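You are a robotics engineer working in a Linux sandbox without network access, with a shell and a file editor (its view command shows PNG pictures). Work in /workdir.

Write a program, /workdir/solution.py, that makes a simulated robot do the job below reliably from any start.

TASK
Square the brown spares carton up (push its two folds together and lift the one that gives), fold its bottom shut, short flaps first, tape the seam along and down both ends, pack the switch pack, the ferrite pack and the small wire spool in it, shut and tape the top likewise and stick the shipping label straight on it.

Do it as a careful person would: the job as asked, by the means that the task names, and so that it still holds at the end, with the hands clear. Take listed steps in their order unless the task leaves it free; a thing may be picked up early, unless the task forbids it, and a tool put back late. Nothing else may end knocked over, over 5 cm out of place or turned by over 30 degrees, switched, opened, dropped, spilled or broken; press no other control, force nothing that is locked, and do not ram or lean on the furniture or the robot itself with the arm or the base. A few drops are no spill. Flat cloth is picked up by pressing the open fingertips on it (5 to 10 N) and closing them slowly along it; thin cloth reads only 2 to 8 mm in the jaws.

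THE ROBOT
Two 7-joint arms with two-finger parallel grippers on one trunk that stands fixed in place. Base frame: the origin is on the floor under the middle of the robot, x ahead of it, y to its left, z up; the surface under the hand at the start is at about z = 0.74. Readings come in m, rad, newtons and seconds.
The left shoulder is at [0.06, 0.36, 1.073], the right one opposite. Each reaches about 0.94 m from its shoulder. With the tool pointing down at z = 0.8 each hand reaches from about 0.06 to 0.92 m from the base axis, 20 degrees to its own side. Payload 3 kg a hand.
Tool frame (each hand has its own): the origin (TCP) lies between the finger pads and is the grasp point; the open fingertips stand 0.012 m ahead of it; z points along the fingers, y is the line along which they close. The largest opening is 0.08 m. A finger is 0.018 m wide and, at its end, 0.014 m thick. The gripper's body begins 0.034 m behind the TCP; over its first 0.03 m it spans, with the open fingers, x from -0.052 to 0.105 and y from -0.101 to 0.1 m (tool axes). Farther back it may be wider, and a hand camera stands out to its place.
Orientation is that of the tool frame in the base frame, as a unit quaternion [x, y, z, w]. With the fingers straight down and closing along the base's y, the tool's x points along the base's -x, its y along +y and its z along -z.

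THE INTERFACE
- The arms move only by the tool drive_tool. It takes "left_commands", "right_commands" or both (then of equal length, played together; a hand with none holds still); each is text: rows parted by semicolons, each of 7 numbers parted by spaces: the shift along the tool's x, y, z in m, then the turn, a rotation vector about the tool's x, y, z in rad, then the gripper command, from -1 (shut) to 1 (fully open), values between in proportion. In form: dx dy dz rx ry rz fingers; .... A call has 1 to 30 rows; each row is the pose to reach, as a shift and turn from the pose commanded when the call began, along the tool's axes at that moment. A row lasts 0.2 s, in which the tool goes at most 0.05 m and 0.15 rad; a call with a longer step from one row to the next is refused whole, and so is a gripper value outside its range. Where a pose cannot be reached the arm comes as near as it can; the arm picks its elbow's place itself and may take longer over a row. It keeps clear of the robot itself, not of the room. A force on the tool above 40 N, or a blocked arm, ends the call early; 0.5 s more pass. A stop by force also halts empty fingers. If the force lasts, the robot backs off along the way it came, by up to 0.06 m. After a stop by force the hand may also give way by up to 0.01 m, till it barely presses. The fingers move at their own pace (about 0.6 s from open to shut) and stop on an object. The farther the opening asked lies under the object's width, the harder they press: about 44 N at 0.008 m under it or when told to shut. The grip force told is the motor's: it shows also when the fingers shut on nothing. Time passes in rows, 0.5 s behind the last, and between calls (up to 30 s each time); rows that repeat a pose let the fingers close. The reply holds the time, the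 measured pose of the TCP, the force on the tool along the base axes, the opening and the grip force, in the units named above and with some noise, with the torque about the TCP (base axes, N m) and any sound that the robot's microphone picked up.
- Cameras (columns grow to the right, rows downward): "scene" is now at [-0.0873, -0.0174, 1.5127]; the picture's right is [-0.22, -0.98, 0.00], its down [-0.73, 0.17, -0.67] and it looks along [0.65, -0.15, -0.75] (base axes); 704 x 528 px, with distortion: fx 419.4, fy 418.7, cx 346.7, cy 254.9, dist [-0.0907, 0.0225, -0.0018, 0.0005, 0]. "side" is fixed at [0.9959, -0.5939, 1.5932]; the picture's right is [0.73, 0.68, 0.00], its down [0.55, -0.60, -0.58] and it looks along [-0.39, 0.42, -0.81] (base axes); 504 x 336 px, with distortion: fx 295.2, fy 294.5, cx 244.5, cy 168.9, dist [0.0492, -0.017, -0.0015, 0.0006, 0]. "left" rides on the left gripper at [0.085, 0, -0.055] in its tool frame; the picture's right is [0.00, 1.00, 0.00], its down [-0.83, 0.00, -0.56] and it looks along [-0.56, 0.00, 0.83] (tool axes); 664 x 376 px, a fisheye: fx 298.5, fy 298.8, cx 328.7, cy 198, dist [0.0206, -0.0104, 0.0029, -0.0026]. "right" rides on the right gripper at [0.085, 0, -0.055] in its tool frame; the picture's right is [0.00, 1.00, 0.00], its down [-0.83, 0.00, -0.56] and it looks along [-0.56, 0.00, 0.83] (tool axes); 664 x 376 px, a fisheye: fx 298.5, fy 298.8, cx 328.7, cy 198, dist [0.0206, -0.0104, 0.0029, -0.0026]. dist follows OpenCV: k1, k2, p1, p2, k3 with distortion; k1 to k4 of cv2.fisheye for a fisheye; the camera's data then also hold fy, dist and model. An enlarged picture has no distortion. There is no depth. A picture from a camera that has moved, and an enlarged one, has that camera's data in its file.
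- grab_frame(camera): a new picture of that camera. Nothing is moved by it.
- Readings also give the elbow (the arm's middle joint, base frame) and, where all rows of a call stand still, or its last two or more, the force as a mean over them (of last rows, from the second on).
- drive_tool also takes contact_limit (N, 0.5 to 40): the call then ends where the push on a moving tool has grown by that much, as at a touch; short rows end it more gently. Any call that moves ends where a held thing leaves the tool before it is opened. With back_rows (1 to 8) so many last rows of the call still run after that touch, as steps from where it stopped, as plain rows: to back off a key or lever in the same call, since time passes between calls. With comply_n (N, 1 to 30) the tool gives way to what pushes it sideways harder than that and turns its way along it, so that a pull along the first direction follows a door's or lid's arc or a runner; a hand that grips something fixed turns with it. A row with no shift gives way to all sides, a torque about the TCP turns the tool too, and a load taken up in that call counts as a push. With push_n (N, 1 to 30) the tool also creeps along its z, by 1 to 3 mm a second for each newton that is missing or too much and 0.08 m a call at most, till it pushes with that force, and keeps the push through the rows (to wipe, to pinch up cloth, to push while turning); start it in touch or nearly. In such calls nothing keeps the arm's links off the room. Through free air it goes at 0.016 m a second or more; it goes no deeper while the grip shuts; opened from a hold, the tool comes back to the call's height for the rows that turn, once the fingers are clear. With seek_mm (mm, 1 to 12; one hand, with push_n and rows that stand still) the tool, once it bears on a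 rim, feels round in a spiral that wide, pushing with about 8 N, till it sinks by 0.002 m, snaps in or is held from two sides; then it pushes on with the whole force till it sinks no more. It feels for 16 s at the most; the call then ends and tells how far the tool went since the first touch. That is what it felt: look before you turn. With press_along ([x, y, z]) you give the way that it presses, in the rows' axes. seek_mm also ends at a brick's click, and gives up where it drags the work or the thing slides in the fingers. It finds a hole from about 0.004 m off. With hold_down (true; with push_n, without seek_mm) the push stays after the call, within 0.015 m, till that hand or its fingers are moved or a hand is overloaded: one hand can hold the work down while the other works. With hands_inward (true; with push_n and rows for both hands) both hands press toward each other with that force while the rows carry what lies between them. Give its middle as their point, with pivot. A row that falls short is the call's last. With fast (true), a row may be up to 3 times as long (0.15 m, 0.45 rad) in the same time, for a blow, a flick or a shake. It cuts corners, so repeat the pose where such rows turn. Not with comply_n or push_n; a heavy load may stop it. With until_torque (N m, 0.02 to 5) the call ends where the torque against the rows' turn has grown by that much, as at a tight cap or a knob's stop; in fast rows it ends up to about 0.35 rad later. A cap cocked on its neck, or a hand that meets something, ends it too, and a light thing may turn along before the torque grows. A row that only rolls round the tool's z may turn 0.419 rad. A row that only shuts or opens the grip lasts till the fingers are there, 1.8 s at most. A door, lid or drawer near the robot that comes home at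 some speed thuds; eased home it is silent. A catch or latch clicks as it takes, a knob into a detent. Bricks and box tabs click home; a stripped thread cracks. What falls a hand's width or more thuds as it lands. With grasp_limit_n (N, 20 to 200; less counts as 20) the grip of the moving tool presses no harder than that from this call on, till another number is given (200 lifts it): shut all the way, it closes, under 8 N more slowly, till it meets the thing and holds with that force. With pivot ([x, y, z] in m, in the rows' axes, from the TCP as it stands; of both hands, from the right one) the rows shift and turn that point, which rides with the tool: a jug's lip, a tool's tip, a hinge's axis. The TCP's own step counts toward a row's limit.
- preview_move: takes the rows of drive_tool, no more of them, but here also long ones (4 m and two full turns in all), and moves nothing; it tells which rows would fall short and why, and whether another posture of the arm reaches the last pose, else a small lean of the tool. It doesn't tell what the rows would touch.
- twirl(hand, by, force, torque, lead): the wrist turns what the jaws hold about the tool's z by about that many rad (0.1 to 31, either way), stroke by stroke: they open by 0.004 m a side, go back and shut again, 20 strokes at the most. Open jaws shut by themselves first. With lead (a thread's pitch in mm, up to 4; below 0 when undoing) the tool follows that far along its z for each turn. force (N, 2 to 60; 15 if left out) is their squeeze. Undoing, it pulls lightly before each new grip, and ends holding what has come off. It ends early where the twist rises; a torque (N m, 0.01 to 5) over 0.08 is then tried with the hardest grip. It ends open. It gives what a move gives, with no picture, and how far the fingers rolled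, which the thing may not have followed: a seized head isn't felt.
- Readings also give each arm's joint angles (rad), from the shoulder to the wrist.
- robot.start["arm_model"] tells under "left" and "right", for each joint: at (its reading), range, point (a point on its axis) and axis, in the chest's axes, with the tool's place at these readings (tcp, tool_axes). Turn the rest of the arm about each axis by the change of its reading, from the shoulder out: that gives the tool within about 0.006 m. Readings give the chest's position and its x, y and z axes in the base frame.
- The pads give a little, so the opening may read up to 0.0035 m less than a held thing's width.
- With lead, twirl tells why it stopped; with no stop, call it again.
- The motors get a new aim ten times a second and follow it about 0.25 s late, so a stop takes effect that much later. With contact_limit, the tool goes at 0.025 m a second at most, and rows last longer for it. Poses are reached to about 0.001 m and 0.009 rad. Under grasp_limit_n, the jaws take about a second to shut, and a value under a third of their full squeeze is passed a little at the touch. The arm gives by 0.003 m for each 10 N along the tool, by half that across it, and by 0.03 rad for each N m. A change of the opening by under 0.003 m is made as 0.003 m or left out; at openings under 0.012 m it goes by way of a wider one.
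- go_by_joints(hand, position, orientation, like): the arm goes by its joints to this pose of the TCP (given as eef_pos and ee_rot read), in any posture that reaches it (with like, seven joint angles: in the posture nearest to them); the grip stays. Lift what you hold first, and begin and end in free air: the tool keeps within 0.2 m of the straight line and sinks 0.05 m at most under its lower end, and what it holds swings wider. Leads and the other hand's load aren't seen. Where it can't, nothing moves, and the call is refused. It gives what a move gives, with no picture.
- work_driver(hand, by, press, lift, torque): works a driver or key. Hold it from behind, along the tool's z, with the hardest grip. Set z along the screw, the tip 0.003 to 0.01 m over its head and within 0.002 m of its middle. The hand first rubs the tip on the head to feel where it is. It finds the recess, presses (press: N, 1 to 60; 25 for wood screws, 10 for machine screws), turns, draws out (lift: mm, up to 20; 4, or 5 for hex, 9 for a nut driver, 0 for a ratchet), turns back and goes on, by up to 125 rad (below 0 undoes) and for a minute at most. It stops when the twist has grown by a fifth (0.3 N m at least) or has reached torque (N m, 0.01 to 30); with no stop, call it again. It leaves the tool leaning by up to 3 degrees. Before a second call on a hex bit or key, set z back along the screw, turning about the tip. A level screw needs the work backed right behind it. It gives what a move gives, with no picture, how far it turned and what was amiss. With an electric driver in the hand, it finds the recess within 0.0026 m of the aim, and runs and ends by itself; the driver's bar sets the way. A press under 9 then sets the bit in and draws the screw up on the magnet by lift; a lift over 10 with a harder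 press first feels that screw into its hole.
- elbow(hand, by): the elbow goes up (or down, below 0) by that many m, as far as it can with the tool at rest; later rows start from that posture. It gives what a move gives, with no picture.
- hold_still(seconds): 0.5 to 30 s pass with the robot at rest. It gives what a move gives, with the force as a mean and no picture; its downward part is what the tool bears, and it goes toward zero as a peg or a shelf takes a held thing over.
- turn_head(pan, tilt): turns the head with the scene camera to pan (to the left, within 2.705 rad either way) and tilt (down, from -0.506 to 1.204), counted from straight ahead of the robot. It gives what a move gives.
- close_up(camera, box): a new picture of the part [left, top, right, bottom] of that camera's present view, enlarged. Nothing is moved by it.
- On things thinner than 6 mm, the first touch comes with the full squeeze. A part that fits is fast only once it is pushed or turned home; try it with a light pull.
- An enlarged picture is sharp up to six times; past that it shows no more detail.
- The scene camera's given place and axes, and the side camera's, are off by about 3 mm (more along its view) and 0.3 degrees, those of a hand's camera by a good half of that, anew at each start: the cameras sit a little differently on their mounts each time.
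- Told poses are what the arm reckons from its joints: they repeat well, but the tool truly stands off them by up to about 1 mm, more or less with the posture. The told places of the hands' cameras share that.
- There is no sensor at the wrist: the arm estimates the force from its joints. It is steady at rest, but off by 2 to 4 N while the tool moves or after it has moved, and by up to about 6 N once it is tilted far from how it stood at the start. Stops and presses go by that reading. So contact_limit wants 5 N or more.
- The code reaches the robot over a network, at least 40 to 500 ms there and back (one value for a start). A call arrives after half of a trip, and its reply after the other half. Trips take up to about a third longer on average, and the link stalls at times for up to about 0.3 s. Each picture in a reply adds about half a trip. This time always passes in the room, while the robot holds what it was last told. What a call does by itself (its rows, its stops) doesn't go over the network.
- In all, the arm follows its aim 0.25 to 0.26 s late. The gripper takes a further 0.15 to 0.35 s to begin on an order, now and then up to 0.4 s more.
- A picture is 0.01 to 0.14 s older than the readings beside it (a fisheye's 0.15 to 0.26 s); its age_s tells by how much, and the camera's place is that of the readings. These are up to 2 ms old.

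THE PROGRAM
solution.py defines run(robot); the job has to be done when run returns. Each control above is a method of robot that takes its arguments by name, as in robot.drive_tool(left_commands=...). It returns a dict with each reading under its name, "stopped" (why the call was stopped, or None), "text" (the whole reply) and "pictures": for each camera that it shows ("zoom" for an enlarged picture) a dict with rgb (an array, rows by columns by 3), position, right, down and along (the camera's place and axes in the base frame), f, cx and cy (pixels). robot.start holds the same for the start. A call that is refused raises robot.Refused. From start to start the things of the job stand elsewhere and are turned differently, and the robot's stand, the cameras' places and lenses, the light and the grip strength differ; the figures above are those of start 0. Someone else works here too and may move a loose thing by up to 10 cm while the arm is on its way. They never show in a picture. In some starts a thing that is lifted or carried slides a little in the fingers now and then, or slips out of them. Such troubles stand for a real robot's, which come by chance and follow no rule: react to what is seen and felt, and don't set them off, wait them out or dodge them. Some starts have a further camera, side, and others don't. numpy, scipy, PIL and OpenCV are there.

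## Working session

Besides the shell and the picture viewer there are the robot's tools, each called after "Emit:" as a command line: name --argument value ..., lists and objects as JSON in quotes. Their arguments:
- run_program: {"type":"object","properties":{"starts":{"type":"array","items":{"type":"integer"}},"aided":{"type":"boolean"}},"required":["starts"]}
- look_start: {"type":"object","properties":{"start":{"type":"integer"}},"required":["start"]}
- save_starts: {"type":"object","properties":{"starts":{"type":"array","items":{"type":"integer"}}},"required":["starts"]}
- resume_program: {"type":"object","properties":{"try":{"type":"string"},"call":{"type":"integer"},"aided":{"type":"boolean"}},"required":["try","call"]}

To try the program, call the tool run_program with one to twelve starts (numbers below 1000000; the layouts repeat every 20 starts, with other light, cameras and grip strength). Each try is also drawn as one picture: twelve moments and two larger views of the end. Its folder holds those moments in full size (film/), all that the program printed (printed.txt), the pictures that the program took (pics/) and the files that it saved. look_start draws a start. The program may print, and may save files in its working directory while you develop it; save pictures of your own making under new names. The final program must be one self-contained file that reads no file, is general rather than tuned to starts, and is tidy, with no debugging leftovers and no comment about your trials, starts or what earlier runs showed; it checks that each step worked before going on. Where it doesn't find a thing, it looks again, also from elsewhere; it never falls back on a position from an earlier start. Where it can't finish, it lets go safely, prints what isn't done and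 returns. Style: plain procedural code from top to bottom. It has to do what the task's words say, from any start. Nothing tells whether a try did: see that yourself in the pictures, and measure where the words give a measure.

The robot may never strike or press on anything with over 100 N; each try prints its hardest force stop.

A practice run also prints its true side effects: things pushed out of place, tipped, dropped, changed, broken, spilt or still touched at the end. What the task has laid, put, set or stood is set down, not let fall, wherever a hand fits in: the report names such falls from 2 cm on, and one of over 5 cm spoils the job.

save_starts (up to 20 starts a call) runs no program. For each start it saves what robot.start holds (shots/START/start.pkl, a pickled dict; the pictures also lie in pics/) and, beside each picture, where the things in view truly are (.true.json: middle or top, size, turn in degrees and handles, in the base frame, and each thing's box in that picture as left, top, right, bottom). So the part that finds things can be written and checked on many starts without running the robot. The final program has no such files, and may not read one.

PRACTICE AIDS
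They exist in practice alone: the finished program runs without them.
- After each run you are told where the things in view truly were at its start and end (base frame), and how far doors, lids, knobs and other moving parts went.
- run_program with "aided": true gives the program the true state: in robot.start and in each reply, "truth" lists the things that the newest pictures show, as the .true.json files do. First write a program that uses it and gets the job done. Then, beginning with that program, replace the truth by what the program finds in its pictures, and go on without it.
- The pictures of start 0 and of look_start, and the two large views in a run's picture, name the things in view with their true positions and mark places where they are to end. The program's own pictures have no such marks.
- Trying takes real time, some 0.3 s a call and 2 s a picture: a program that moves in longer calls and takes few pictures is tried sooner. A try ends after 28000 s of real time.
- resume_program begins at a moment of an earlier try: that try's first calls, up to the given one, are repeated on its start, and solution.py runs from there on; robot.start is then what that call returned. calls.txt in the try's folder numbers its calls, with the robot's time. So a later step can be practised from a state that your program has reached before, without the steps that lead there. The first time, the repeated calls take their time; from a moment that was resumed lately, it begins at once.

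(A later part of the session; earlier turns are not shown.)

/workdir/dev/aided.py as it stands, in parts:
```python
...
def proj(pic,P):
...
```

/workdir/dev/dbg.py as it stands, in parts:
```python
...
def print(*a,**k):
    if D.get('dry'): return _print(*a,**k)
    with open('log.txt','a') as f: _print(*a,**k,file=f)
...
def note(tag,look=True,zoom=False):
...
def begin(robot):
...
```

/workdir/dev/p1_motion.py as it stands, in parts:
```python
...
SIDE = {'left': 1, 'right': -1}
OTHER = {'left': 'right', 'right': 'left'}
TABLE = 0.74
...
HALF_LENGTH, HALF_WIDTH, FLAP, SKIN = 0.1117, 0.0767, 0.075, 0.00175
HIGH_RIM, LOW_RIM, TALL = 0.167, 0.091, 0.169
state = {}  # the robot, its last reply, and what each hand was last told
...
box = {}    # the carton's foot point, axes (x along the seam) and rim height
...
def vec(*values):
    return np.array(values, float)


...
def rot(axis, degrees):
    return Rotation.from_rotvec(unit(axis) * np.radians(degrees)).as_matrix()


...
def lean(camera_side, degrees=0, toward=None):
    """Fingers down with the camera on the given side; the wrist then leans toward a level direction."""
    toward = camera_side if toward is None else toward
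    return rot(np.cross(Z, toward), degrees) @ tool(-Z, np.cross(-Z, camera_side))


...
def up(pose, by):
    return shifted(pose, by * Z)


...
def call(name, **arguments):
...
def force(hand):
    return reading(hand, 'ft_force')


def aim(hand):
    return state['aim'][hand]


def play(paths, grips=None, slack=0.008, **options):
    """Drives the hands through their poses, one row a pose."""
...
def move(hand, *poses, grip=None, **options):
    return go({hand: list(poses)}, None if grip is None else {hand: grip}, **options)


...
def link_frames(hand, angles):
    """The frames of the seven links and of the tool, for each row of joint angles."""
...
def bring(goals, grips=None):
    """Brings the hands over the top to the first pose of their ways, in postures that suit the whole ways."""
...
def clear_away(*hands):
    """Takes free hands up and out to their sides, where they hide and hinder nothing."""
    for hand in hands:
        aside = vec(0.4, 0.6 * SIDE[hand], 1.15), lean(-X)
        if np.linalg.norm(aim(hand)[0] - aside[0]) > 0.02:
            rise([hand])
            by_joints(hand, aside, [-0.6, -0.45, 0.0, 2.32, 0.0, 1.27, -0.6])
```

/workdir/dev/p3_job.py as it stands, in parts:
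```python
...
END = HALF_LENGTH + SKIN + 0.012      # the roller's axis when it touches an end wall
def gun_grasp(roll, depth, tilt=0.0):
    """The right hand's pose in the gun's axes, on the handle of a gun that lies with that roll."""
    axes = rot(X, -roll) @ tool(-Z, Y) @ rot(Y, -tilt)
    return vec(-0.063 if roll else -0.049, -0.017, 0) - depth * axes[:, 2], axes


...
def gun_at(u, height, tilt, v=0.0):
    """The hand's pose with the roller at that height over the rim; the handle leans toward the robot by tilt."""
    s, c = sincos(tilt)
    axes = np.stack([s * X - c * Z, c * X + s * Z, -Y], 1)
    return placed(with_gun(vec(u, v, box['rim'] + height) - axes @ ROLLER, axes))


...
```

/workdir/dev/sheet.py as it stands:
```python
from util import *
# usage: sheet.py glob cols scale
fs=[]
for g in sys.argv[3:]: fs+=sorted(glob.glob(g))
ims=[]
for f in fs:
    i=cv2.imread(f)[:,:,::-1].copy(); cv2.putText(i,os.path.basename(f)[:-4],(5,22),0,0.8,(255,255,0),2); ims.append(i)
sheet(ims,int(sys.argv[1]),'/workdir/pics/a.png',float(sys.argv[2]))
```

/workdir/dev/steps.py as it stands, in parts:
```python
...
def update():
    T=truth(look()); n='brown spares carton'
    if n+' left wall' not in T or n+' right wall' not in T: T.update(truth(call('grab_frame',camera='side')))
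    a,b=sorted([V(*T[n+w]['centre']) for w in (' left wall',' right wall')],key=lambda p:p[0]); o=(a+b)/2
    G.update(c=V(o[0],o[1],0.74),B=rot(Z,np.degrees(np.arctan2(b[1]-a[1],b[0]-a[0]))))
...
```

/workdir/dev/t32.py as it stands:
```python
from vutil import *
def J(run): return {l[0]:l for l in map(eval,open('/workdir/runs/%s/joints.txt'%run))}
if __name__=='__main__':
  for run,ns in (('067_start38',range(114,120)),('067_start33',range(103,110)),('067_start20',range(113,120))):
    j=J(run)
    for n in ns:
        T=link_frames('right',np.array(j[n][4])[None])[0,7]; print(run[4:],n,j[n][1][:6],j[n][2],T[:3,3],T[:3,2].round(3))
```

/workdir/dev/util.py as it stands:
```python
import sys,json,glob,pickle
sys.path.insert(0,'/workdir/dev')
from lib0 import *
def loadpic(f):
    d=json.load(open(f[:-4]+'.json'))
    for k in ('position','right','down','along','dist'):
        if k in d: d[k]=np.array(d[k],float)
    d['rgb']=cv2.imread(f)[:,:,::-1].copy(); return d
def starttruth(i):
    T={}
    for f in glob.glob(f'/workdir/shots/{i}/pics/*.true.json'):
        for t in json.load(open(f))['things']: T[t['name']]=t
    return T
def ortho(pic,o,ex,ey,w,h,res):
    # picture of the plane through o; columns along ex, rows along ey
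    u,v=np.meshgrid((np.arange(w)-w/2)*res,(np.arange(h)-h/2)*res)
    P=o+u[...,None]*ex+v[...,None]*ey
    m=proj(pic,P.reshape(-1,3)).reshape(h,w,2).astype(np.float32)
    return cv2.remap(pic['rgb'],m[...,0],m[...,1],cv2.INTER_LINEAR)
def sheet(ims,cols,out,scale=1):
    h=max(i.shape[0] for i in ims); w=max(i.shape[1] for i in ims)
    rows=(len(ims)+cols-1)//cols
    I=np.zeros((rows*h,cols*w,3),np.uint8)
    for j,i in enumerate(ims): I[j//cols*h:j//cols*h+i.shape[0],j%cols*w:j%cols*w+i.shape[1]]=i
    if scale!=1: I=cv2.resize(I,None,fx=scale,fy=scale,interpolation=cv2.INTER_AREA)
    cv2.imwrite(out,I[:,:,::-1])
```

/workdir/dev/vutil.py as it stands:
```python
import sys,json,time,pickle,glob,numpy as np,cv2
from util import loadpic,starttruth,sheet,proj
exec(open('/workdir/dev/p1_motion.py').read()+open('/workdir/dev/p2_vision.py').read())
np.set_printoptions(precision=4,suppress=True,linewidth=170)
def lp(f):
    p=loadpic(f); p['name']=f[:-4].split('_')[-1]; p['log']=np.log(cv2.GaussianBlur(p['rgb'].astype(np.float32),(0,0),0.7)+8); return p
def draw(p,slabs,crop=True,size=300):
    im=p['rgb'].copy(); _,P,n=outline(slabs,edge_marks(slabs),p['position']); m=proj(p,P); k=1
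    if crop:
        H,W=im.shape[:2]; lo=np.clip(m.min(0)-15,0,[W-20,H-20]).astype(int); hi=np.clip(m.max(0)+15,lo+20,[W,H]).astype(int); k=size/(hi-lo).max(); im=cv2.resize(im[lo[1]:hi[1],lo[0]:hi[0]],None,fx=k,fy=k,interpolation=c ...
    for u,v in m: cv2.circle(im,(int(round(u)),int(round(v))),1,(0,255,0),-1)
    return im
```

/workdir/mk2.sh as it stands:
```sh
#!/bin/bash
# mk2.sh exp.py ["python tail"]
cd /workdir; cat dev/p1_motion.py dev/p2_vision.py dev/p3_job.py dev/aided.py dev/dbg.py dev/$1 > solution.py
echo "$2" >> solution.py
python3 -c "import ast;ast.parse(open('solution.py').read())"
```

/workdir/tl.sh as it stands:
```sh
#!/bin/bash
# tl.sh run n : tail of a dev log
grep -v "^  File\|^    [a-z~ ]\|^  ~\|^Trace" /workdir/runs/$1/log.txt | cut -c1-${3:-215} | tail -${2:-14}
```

View /workdir/runs/069_start20/film.png

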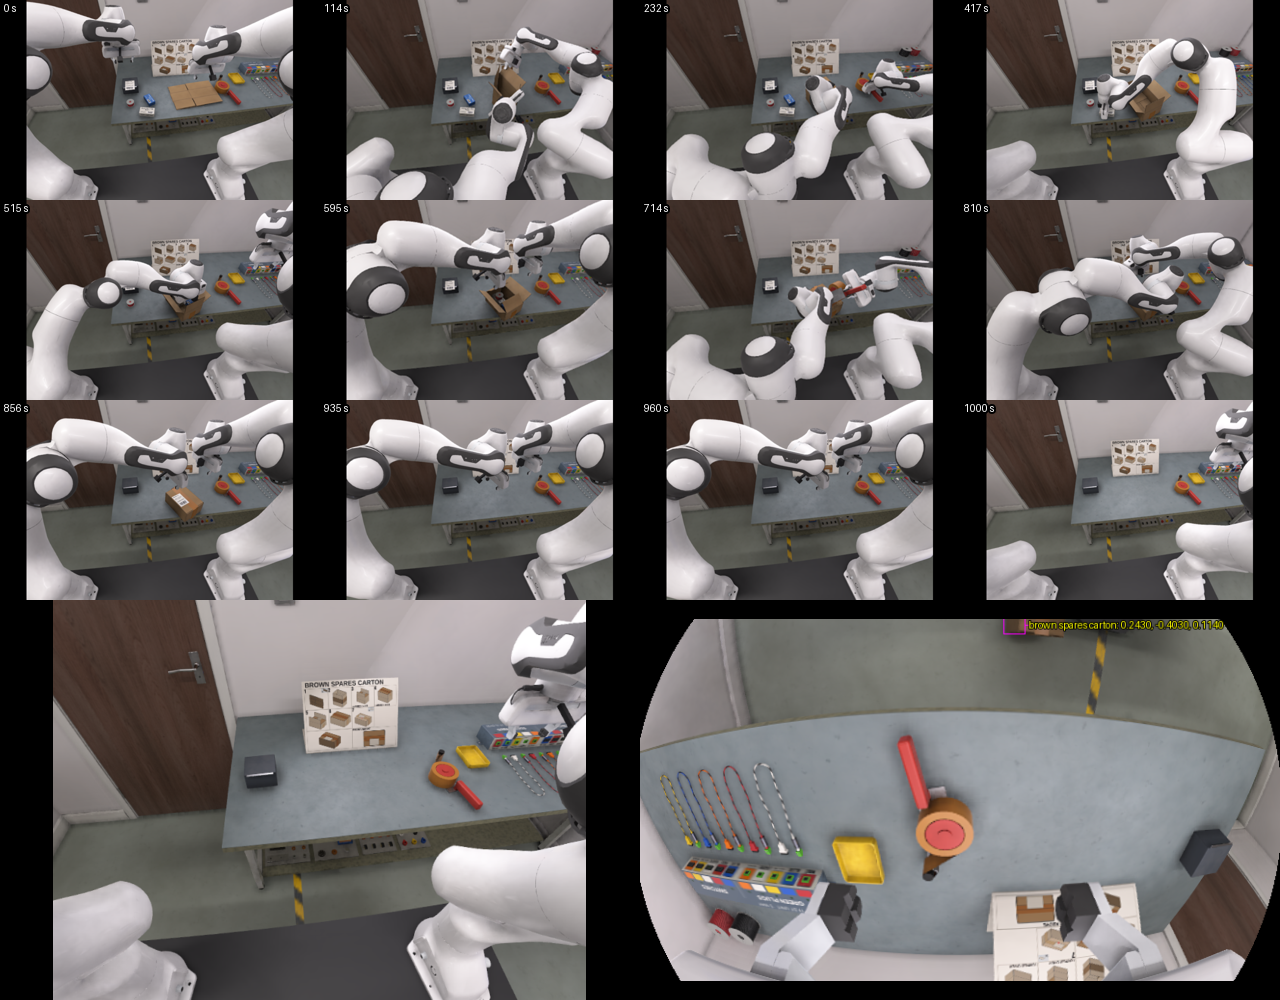

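```bash
cd /workdir; sed -n 462,470p runs/069_start20/calls.txt; grep "^(46[3-8]," runs/069_start20/joints.txt; cd dev; python3 -c "
from t32 import *
j=J('069_start20')
for n in range(463,469):
    for h,k in (('left',3),('right',4)):
        T=link_frames(h,np.array(j[n][k])[None])[0,7]; print(n,h,T[:3,3],T[:3,0].round(2),T[:3,2].round(2))
"; ls ../runs/069_start20/pics | tail -22
```

```text
462 899.1 s drive_tool
463 900.7 s drive_tool
464 902.8 s drive_tool
465 904.8 s drive_tool
466 906.2 s drive_tool
467 912.0 s drive_tool
468 912.1 s grab_frame
469 912.3 s grab_frame
470 912.5 s grab_frame
(463, 'drive_tool', 900.7, [-0.576, -0.449, -0.033, 2.325, -0.014, 1.267, -0.602], [0.017, 0.202, 0.185, 2.505, -0.093, 0.44, -1.751])
(464, 'drive_tool', 902.8, [-0.576, -0.449, -0.033, 2.325, -0.014, 1.267, -0.602], [0.017, 0.202, 0.185, 2.505, -0.094, 0.438, -1.751])
(465, 'drive_tool', 904.8, [-0.576, -0.449, -0.033, 2.325, -0.014, 1.267, -0.602], [0.019, 0.206, 0.183, 2.498, -0.098, 0.445, -1.745])
(466, 'drive_tool', 906.2, [-0.576, -0.449, -0.033, 2.325, -0.014, 1.267, -0.602], [0.012, 0.175, 0.19, 2.508, -0.082, 0.461, -1.759])
(467, 'drive_tool', 912.0, [0.298, 0.501, 0.723, 1.644, -0.36, 1.136, 0.002], [-0.101, -0.03, 0.073, 2.244, -0.002, 0.927, -2.059])
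(468, 'grab_frame', 912.0, [0.298, 0.501, 0.723, 1.644, -0.36, 1.136, 0.002], [-0.101, -0.03, 0.073, 2.244, -0.002, 0.927, -2.059])
463 left [0.3999 0.5997 1.1496] [-1.  0.  0.] [-0. -0. -1.]
463 right [ 0.5177 -0.2603  0.8467] [ 0.45 -0.89  0.  ] [ 0. -0. -1.]
464 left [0.3999 0.5997 1.1496] [-1.  0.  0.] [-0. -0. -1.]
464 right [ 0.5181 -0.2602  0.8469] [ 0.45 -0.89  0.  ] [ 0. -0. -1.]
465 left [0.3999 0.5997 1.1496] [-1.  0.  0.] [-0. -0. -1.]
465 right [ 0.5194 -0.2601  0.8467] [ 0.44 -0.9   0.  ] [-0.   -0.01 -1.  ]
466 left [0.3999 0.5997 1.1496] [-1.  0.  0.] [-0. -0. -1.]
466 right [ 0.518  -0.2614  0.8563] [ 0.44 -0.9   0.  ] [ 0. -0. -1.]
467 left [ 0.4736 -0.1599  1.0207] [-0.44  0.9   0.  ] [ 0.  0. -1.]
467 right [ 0.5776 -0.3749  1.0201] [ 0.45 -0.9   0.  ] [ 0. -0. -1.]
468 left [ 0.4736 -0.1599  1.0207] [-0.44  0.9   0.  ] [ 0.  0. -1.]
468 right [ 0.5776 -0.3749  1.0201] [ 0.45 -0.9   0.  ] [ 0. -0. -1.]
521_scene.json
521_scene.png
522_scene.json
522_scene.png
533_left.json
533_left.png
534_right.json
534_right.png
535_scene.json
535_scene.png
536_scene.json
536_scene.png
547_left.json
547_left.png
548_right.json
548_right.png
549_scene.json
549_scene.png
550_scene.json
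550_scene.png
560_scene.json
560_scene.png
```

```bash
cd /workdir/dev; ls ../runs/069_start20/pics/*.png | awk -F/ '{printf "%s ", $NF}' | tail -c 900; ls ../runs/069_start20/film
```

```text
png 295_left.png 299_scene.png 304_scene.png 308_left.png 309_right.png 310_scene.png 311_scene.png 315_right.png 316_right.png 318_right.png 322_scene.png 327_scene.png 331_left.png 332_right.png 333_scene.png 345_left.png 346_right.png 347_scene.png 354_scene.png 358_scene.png 363_scene.png 368_scene.png 370_right.png 371_scene.png 373_right.png 375_right.png 382_right.png 384_scene.png 403_scene.png 417_scene.png 418_right.png 429_scene.png 440_left.png 441_right.png 442_scene.png 447_left.png 448_right.png 449_scene.png 455_left.png 459_scene.png 462_scene.png 463_scene.png 464_zoom.png 471_left.png 472_right.png 473_scene.png 474_left.png 475_right.png 505_left.png 506_right.png 507_scene.png 508_scene.png 519_left.png 520_right.png 521_scene.png 522_scene.png 533_left.png 534_right.png 535_scene.png 536_scene.png 547_left.png 548_right.png 549_scene.png 550_scene.png 560_scene.png 00_0s.png
01_114s.png
02_232s.png
03_417s.png
04_515s.png
05_595s.png
06_714s.png
07_810s.png
08_856s.png
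09_935s.png
10_960s.png
11_1000s.png
```

```bash
cd /workdir/dev; P=../runs/069_start20/pics; python3 sheet.py 2 1 $P/464_zoom.png $P/471_left.png $P/474_left.png $P/475_right.png $P/447_left.png $P/448_right.png
```

```text
(no output)
```

View /workdir/pics/a.png

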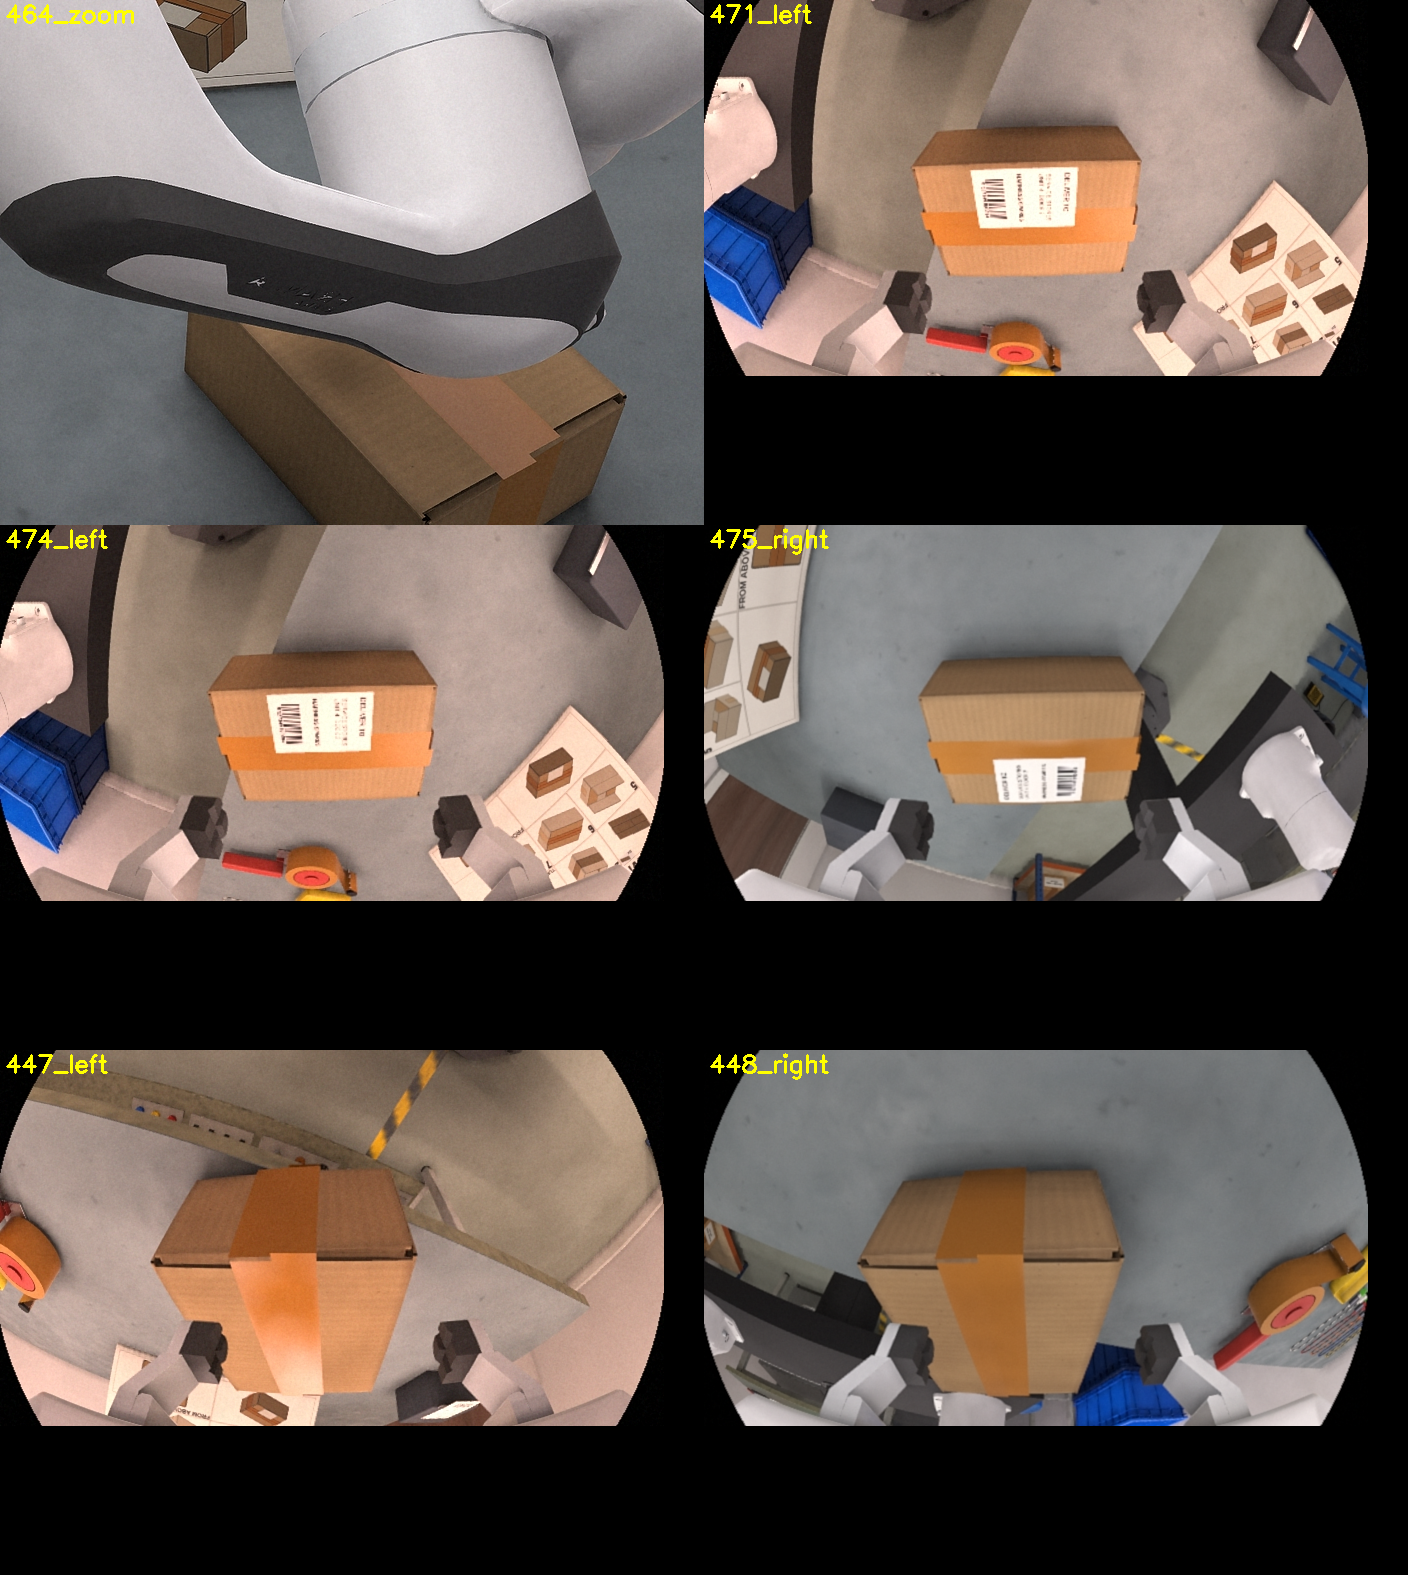

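```bash
cd /workdir; cat > dev/x6.py <<'E'
RESUME=('069_start20',439)
def run(robot):
    begin(robot)
    label=vec(0.506,-0.237,26)
    def lanes(hand):
        middle, across = vec(*label[:2], TABLE + LOW_RIM + SKIN + 0.012), rot(Z, label[2]) @ Y
        return [(middle + off * across, lean(SIDE[hand] * across)) for off in (0.009, -0.009, 0.026, -0.026)]
    try:
        hand='right'
        clear_away(OTHER[hand])
        bring({hand: [up(lanes(hand)[0], 0.05)] + lanes(hand)}, {hand: -1})
        for lane in lanes(hand):
            move(hand, up(lane, 0.012), grip=-1, step=0.015)
            move(hand, up(lane, 0.001), step=0.005)
            for opening in (-1, 0, 1):
                play({hand: [aim(hand)] * 5}, {hand: opening}, push_n=6)
            note('smoothed'); call('grab_frame',camera='right')
            move(hand, up(aim(hand), 0.012), step=0.01)
            note('up'); call('grab_frame',camera='right')
        for k in range(3):
            move(hand, up(aim(hand), 0.012), step=0.01)
            note('up'); call('grab_frame',camera='right')
    except Exception as e:
        print(repr(e)); note('fail',zoom=True)
E
./mk2.sh x6.py
```

```text
(no output)
```

Emit:
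resume_program --try "069_start20" --call 439 --aided true

```text
start 20: the program ran to its end; ended at 910 s after 52 calls; force stops 0; side effects: spares carton on the floor; order ferrite pack on the floor; order wire spool on the floor; picture: runs/070_start20/film.png
truly, at the start (base frame, m): brown spares carton middle [0.625, -0.314, 0.742], turned -85.0 degrees; switch pack middle [0.493, -0.01, 0.757], turned -102.0 degrees; brown spares carton inside top [0.585, -0.317, 0.818], turned -85.0 degrees; ferrite pack middle [0.602, -0.035, 0.756], turned -157.0 degrees; small wire spool middle [0.588, 0.104, 0.756], turned 76.0 degrees; shipping label middle [0.716, 0.101, 0.815], turned -89.0 degrees; brown spares carton left bottom flap middle [0.542, -0.285, 0.748], turned to 0.0 degrees (shut 90.0, open 0.0); brown spares carton front bottom flap middle [0.541, -0.321, 0.742], turned to 0.0 degrees (shut 90.0, open 0.0); brown spares carton back bottom flap middle [0.554, -0.47, 0.751], turned to 0.0 degrees (shut 90.0, open 0.0); brown spares carton left wall middle [0.622, -0.279, 0.748], turned to 2.0 degrees (shut 90.0, open 0.0); brown spares carton back wall middle [0.637, -0.463, 0.751], turned to 178.0 degrees (shut 90.0, open 0.0); label feeder middle [0.749, 0.102, 0.777], turned -89.0 degrees; brown spares carton left top flap middle [0.701, -0.272, 0.748], turned to 0.0 degrees (shut 90.0, open 0.0); brown spares carton front top flap middle [0.708, -0.307, 0.742], turned to 0.0 degrees (shut 90.0, open 0.0); brown spares carton back top flap middle [0.721, -0.456, 0.751], turned to 0.0 degrees (shut 90.0, open 0.0); red tape gun middle [0.62, -0.642, 0.769], turned 10.0 degrees
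truly, at the end (base frame, m): brown spares carton middle [0.25, -0.443, 0.114], turned -86.0 degrees; switch pack middle [0.264, -0.407, 0.142], turned 89.0 degrees; ferrite pack middle [0.253, -0.362, 0.048], turned 113.0 degrees; small wire spool middle [0.231, -0.32, 0.03], turned -168.0 degrees; shipping label middle [0.195, -0.332, 0.115], turned -87.0 degrees; red tape gun middle [0.593, -0.666, 0.786], turned -23.0 degrees; label feeder middle [0.749, 0.102, 0.777], turned -89.0 degrees
truly, parts that move: brown spares carton left bottom flap turns from 90 (shut) to 0 (open) degrees: 0 at the start, 0 to 90 on the way, 89.7 at the end; brown spares carton front bottom flap turns from 90 (shut) to 0 (open) degrees: 0 at the start, 0 to 90.3 on the way, 90 at the end; brown spares carton back bottom flap turns from 90 (shut) to 0 (open) degrees: 0 at the start, 0 to 90.3 on the way, 90 at the end; brown spares carton left wall turns from 90 (shut) to 0 (open) degrees: 2 at the start, 2 to 87.5 on the way, 87.5 at the end; brown spares carton back wall turns from 90 (shut) to 0 (open) degrees: 178 at the start, 92.5 to 178 on the way, 92.5 at the end; brown spares carton left top flap turns from 90 (shut) to 0 (open) degrees: 0 at the start, 0 to 89.9 on the way, 89.8 at the end; brown spares carton front top flap turns from 90 (shut) to 0 (open) degrees: 0 at the start, -106.2 to 90.3 on the way, 90.2 at the end; brown spares carton back top flap turns from 90 (shut) to 0 (open) degrees: 0 at the start, -103.7 to 90.3 on the way, 90.2 at the end
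```

```bash
cd /workdir; ./tl.sh 070_start20 40 230; ls runs/070_start20/pics/*.png | awk -F/ '{printf "%s ", $NF}'
```

```text
#448 smoothed t=867 L [0.4002 0.5999 1.1501] [-1.3  0.1 -1.5] w0.0799 R [ 0.5036 -0.228   0.8475] [1.5 1.2 5.2] w0.0796 ([0.548, -0.338, 0.787], -147.0, 90) bb=90 bt=90 bw=92 fb=90 ft=90 lb=90 lt=90 lw=88 rb=90 rt=90 rw=88
#451 up t=868 L [0.4003 0.5998 1.1501] [-1.  -0.3 -1.4] w0.0799 R [ 0.5016 -0.2295  0.8575] [0.6 0.1 0.4] w0.0799 ([0.548, -0.338, 0.787], -147.0, 90) bb=90 bt=90 bw=92 fb=90 ft=90 lb=90 lt=90 lw=88 rb=90 rt=90 rw=88
#458 smoothed t=878 L [0.4001 0.5999 1.1501] [-1.1 -0.1 -1.5] w0.0799 R [ 0.5111 -0.2444  0.8474] [ 2.1 -0.8  6.7] w0.0796 ([0.529, -0.346, 0.787], -141.0, 90) bb=90 bt=90 bw=92 fb=90 ft=90 lb=90 lt=90 lw=88 rb=90 rt=90 rw=88
#461 up t=880 L [0.4003 0.5998 1.1501] [-1.  -0.1 -1.5] w0.0799 R [ 0.5102 -0.2442  0.8565] [ 0.3 -0.8  0. ] w0.0799 ([0.529, -0.346, 0.787], -141.0, 90) bb=90 bt=90 bw=92 fb=90 ft=90 lb=90 lt=90 lw=88 rb=90 rt=90 rw=88
#468 smoothed t=890 L [0.4002 0.5999 1.1501] [-0.4 -0.2 -1.4] w0.0799 R [ 0.4967 -0.213   0.8468] [0.9 1.2 5.4] w0.0796 ([0.518, -0.351, 0.787], -131.0, 90) bb=90 bt=90 bw=92 fb=90 ft=90 lb=90 lt=90 lw=88 rb=90 rt=90 rw=88
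#471 up t=892 L [0.4002 0.5998 1.1501] [-1.2 -0.1 -0.9] w0.0799 R [ 0.4943 -0.214   0.8555] [ 0.1  0.1 -0.7] w0.0796 ([0.518, -0.351, 0.787], -131.0, 90) bb=90 bt=90 bw=92 fb=90 ft=90 lb=90 lt=90 lw=88 rb=90 rt=90 rw=88
#478 smoothed t=902 L [0.4002 0.5999 1.1501] [ 0.2 -0.3  0.1] w0.0799 R [ 0.5192 -0.2597  0.8469] [2.1 3.1 5.6] w0.0796 ([0.499, -0.361, 0.788], -130.0, 90) bb=90 bt=90 bw=92 fb=90 ft=90 lb=90 lt=90 lw=88 rb=90 rt=90 rw=88
#481 up t=904 L [0.4002 0.5998 1.1501] [-0.2 -0.4  0. ] w0.0799 R [ 0.5174 -0.2603  0.8566] [ 0.1 -0.6 -0.4] w0.0799 ([0.49, -0.361, 0.797], -130.0, 97) bb=90 bt=90 bw=92 fb=90 ft=90 lb=90 lt=90 lw=88 rb=90 rt=90 rw=88
#484 up t=905 L [0.4002 0.5998 1.1501] [-0.2 -0.5 -0.2] w0.0799 R [ 0.5178 -0.2604  0.8686] [-0.6 -0.6 -0.6] w0.0799 ([0.481, -0.361, 0.805], -129.0, 104) bb=90 bt=90 bw=92 fb=90 ft=90 lb=90 lt=90 lw=88 rb=90 rt=90 rw=88
#487 up t=907 L [0.4003 0.5998 1.1501] [-0.3 -0.5  0.1] w0.0799 R [ 0.5183 -0.2603  0.8801] [ 0.7 -0.8 -1.5] w0.0799 ([0.263, -0.356, 0.354], -87.0, 111) 
#490 up t=909 L [0.4002 0.5998 1.1501] [-0.7 -0.4  0.1] w0.0799 R [ 0.5179 -0.2601  0.8924] [ 0.8 -0.2 -0.6] w0.0799 ([0.25, -0.443, 0.114], -86.0, 91) 
492_right.png 501_scene.png 502_right.png 504_scene.png 505_right.png 511_scene.png 512_right.png 514_scene.png 515_right.png 521_scene.png 522_right.png 524_scene.png 525_right.png 531_scene.png 532_right.png 534_scene.png 535_right.png 537_scene.png 538_right.png 540_scene.png 541_right.png 543_scene.png 544_right.png 
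```

```bash
cd /workdir; cd dev; python3 sheet.py 2 1 ../runs/070_start20/pics/501_scene.png ../runs/070_start20/pics/543_scene.png ../runs/069_start20/pics/459_scene.png ../runs/070_start20/pics/544_right.png
```

```text
(no output)
```

View /workdir/pics/a.png

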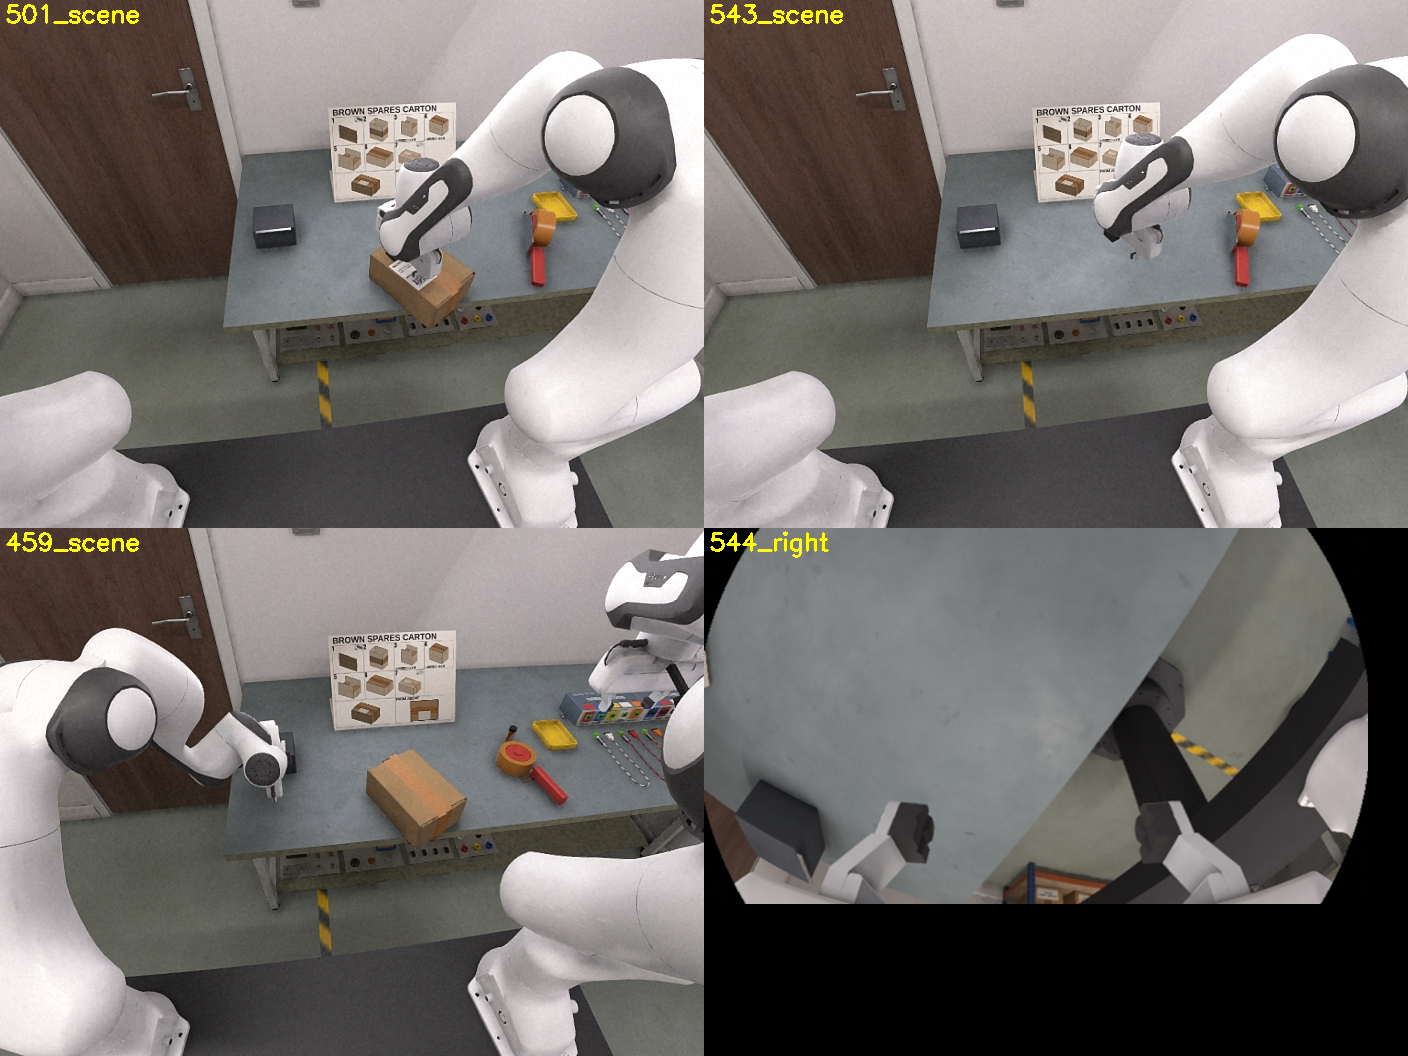

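```bash
cd /workdir/dev; cat > t34.py <<'E'
from vutil import *
ims=[]
for i in range(20):
    p=loadpic(glob.glob(f'/workdir/shots/{i}/pics/*scene.png')[0]); c=starttruth(i)['brown spares carton']; x,y=c['centre'][:2]
    gx,gy=np.meshgrid(np.arange(0.25,0.95,0.002),np.arange(0.1,-0.6,-0.002),indexing='ij')
    P=np.stack([gx,gy,0*gx+0.74],-1); m=np.float32(proj(p,P.reshape(-1,3)).reshape(*gx.shape,2))
    im=cv2.remap(p['rgb'],m[...,0],m[...,1],cv2.INTER_LINEAR)
    near = np.clip(0.54, x - 0.07, x + 0.035); turn = np.interp(near, [0.485, 0.53, 0.57, 0.6], [24, 21, 12, 3]); foot=vec(near - 0.02, max(y - 0.07, -0.27), TABLE)
    C=np.array([foot+rot(Z,turn)@vec(a*.113,b*.078,0) for a,b in ((1,1),(1,-1),(-1,-1),(-1,1))])
    cv2.polylines(im,[np.int32(np.c_[(0.1-C[:,1])/0.002,(C[:,0]-0.25)/0.002])],True,(0,255,0),1)
    im=np.ascontiguousarray(im[::-1]); cv2.putText(im,'%d x0=%.3f'%(i,x),(5,20),0,0.6,(255,255,0),2); ims.append(im)
sheet(ims,5,'/workdir/pics/a.png',0.9)
E
python3 t34.py
```

```text
(no output)
```

View /workdir/pics/a.png

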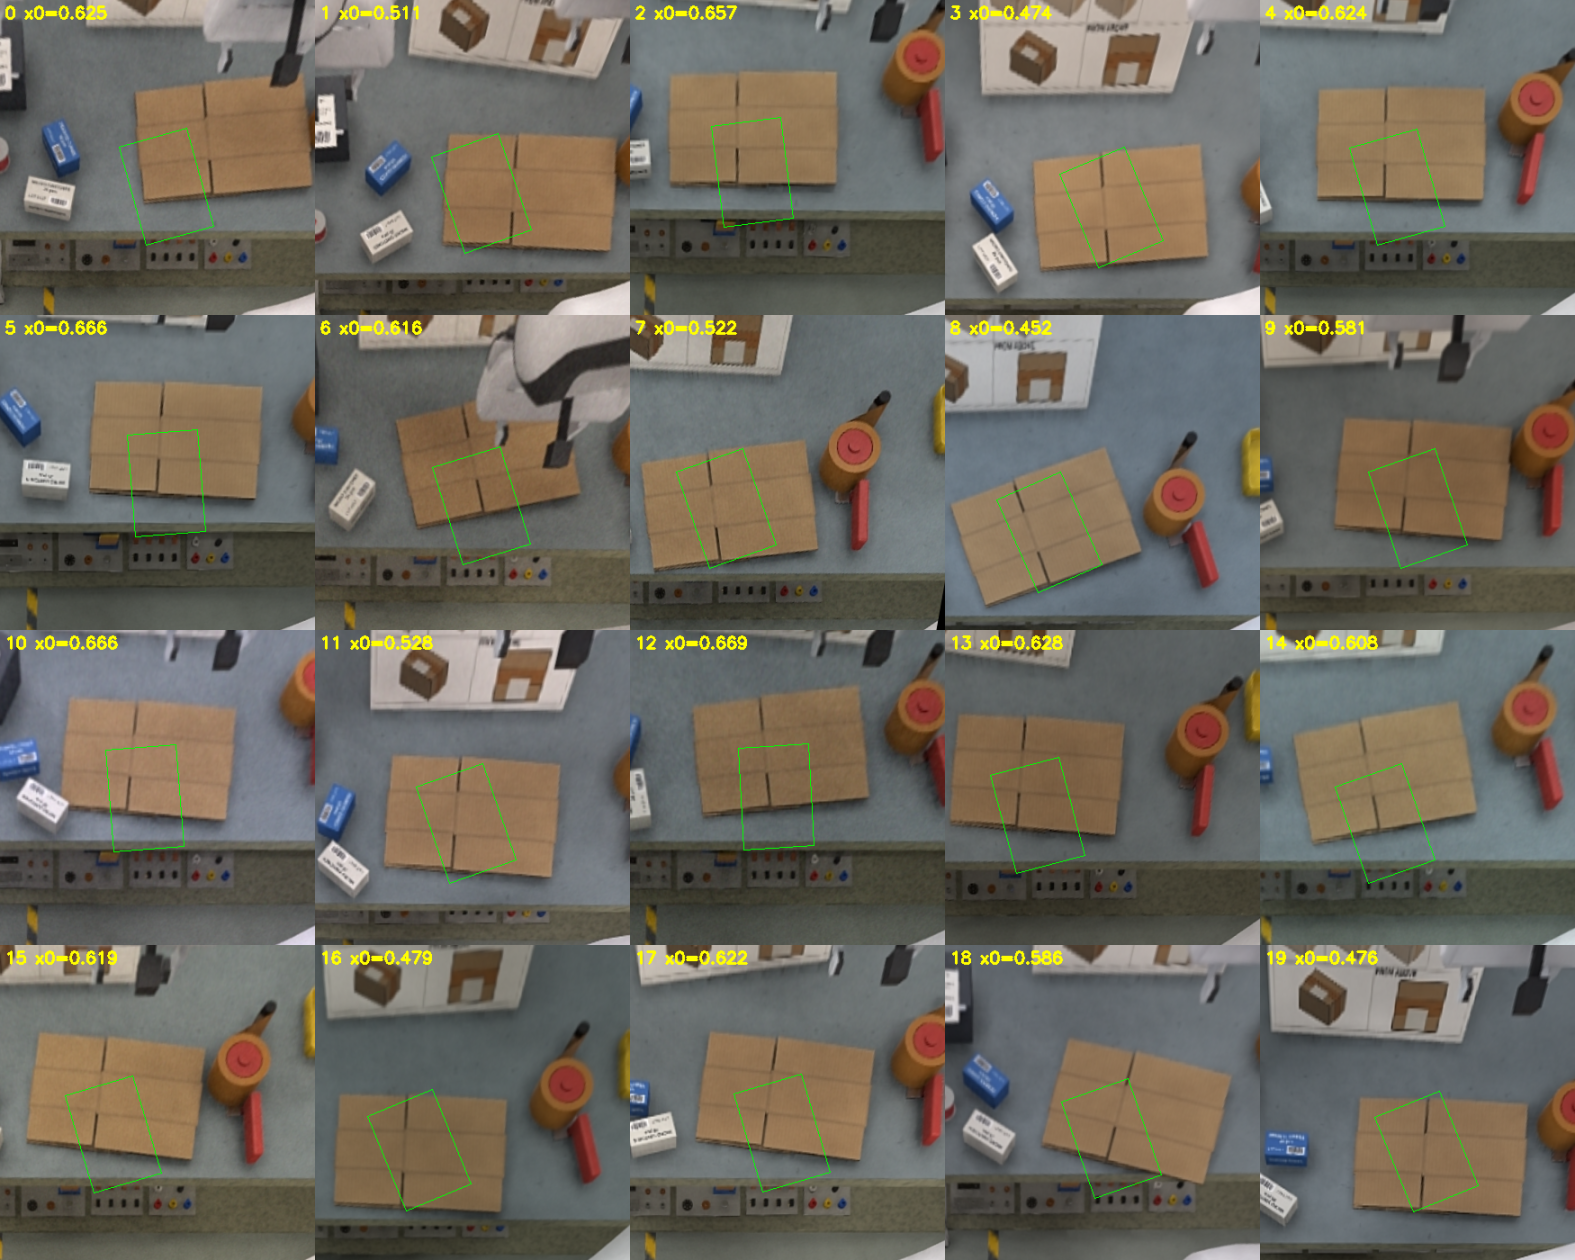

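View /workdir/runs/070_start20/film.png

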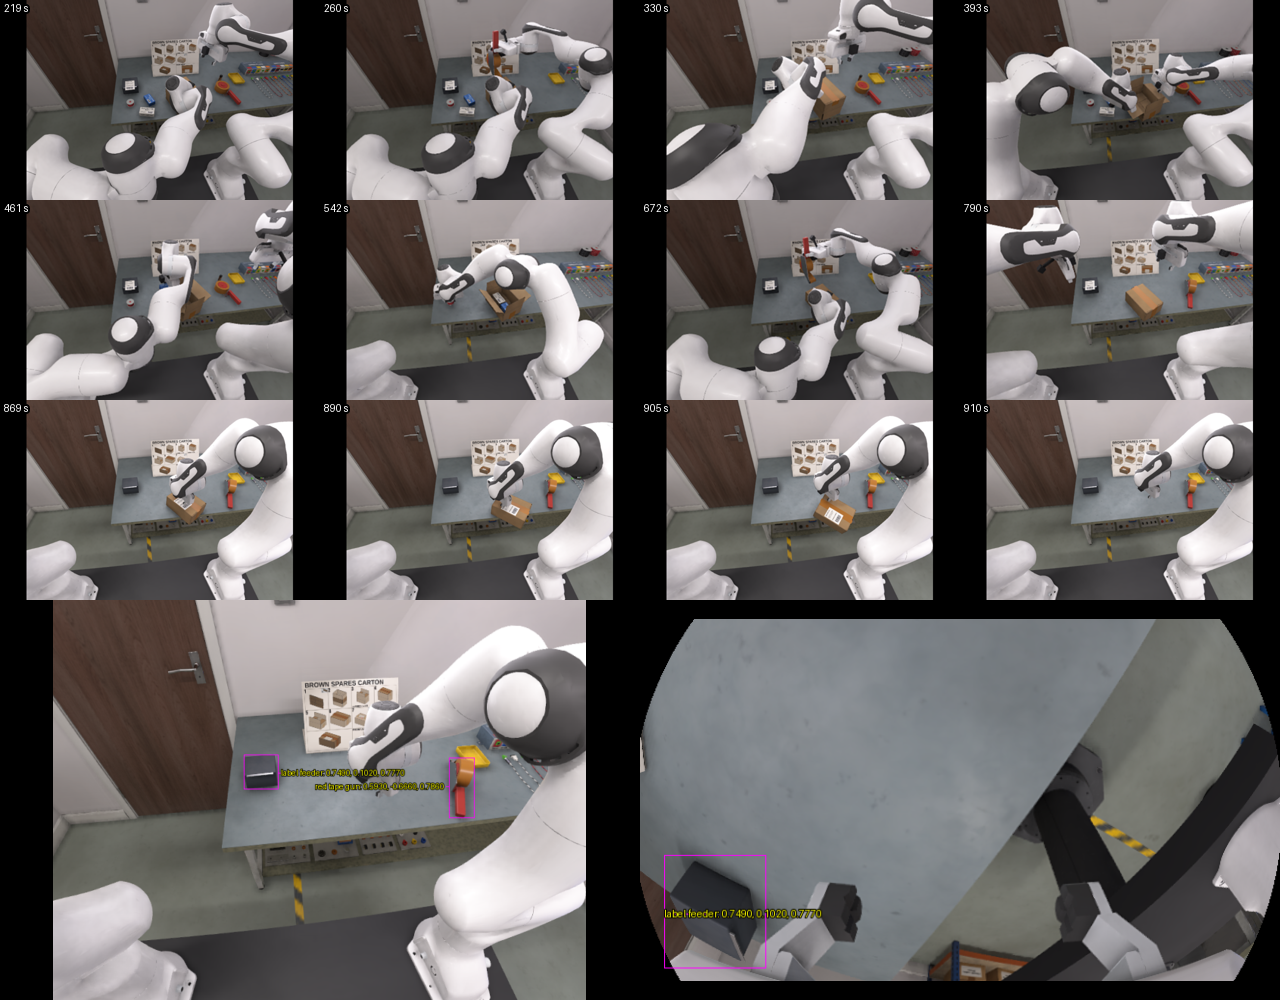

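```bash
cd /workdir/dev; cat > t35.py <<'E'
from vutil import *
exec(open('p3_job.py').read())
state['gun grasp']=gun_grasp(0,-0.0116)
for i in range(20):
    p=loadpic(glob.glob(f'/workdir/shots/{i}/pics/*scene.png')[0]); c=starttruth(i)['brown spares carton']; x,y=c['centre'][:2]
    xs=np.arange(x+0.17,x+0.4,0.002); ys=np.arange(y+0.05,y-0.1,-0.004)
    gx,gy=np.meshgrid(xs,ys,indexing='ij'); m=np.float32(proj(p,np.stack([gx,gy,0*gx+0.74],-1).reshape(-1,3)).reshape(*gx.shape,2))
    im=cv2.remap(p['rgb'],m[...,0],m[...,1],cv2.INTER_LINEAR).astype(float)[...,0]
    pr=np.median(im,1); d=pr[3:]-pr[:-3]; foot=xs[np.argmax(d>0.5*d.max())+2]
    near = np.clip(0.54, x - 0.035, x + 0.035); turn = np.interp(near, [0.485, 0.53, 0.57, 0.6], [24, 21, 12, 3])
    box.update(foot=vec(near - 0.012, max(y - 0.07, -0.27), TABLE),axes=rot(Z,turn),rim=LOW_RIM)
    P,R=gun_at(END+0.015,-0.05,-15)
    H=P+np.array([(a,b,c) for a in(-.02,.02) for b in (-.1,.1) for c in(-.037,-.1)])@R.T
    g=state['gun grasp']; G=R@g[1].T; O=P-G@g[0]; roll=O+np.array([(0.037+.054*np.cos(t),0.009+.054*np.sin(t),z) for t in np.arange(0,6.3,.2) for z in(-.024,.024)])@G.T
    gap=lambda Q:((foot+(Q[:,2]-TABLE)*0.36-Q[:,0])*0.94).min()
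    print(i,x,'board %.3f (%.3f) hand %.3f roll %.3f'%(foot,foot-x,gap(H),gap(roll)))
E
python3 t35.py
```

```text
0 0.625 board 0.889 (0.264) hand 0.048 roll 0.068
1 0.511 board 0.801 (0.290) hand 0.008 roll 0.040
2 0.657 board 0.943 (0.286) hand 0.072 roll 0.089
3 0.474 board 0.740 (0.266) hand -0.019 roll 0.016
4 0.624 board 0.880 (0.256) hand 0.040 roll 0.061
5 0.666 board 0.932 (0.266) hand 0.053 roll 0.071
6 0.616 board 0.878 (0.262) hand 0.044 roll 0.067
7 0.522 board 0.820 (0.298) hand 0.026 roll 0.058
8 0.452 board 0.736 (0.284) hand -0.001 roll 0.035
9 0.581 board 0.847 (0.266) hand 0.045 roll 0.076
10 0.666 board 0.940 (0.274) hand 0.061 roll 0.078
11 0.528 board 0.770 (0.242) hand -0.021 roll 0.011
12 0.669 board 0.935 (0.266) hand 0.053 roll 0.071
13 0.628 board 0.880 (0.252) hand 0.038 roll 0.057
14 0.608 board 0.886 (0.278) hand 0.058 roll 0.083
15 0.619 board 0.863 (0.244) hand 0.028 roll 0.050
16 0.479 board 0.791 (0.312) hand 0.025 roll 0.059
17 0.622 board 0.894 (0.272) hand 0.055 roll 0.076
18 0.586 board 0.884 (0.298) hand 0.075 roll 0.105
19 0.476 board 0.736 (0.260) hand -0.024 roll 0.010
```

```bash
cd /workdir; cat > dev/x7.py <<'E'
RESUME=('069_start20',349)
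def run(robot):
    begin(robot)
    try:
        T=-3
        move('right', gun_at(END + 0.015, 0.02, T))
        move('right', gun_at(END + 0.009, -0.066, T), step=0.01); free=force('right')
        for gap in (0.001,-0.001,-0.003,-0.005,-0.007):
            state['heard']=''; move('right',gun_at(END+gap,-0.066,T),step=0.007); print('gap %.3f %.1f %s'%(gap,(force('right')-free)@box['axes'][:,0],state['heard']))
        for h in np.arange(-0.063,0.0,0.003):
            state['heard']=''; move('right',gun_at(END+gap,h,T),step=0.007); print('h %.3f %.1f %s'%(h,(force('right')-free)@box['axes'][:,0],state['heard']))
        note('end')
    except Exception as e:
        print(repr(e)); note('fail',zoom=True)
E
./mk2.sh x7.py
```

```text
(no output)
```

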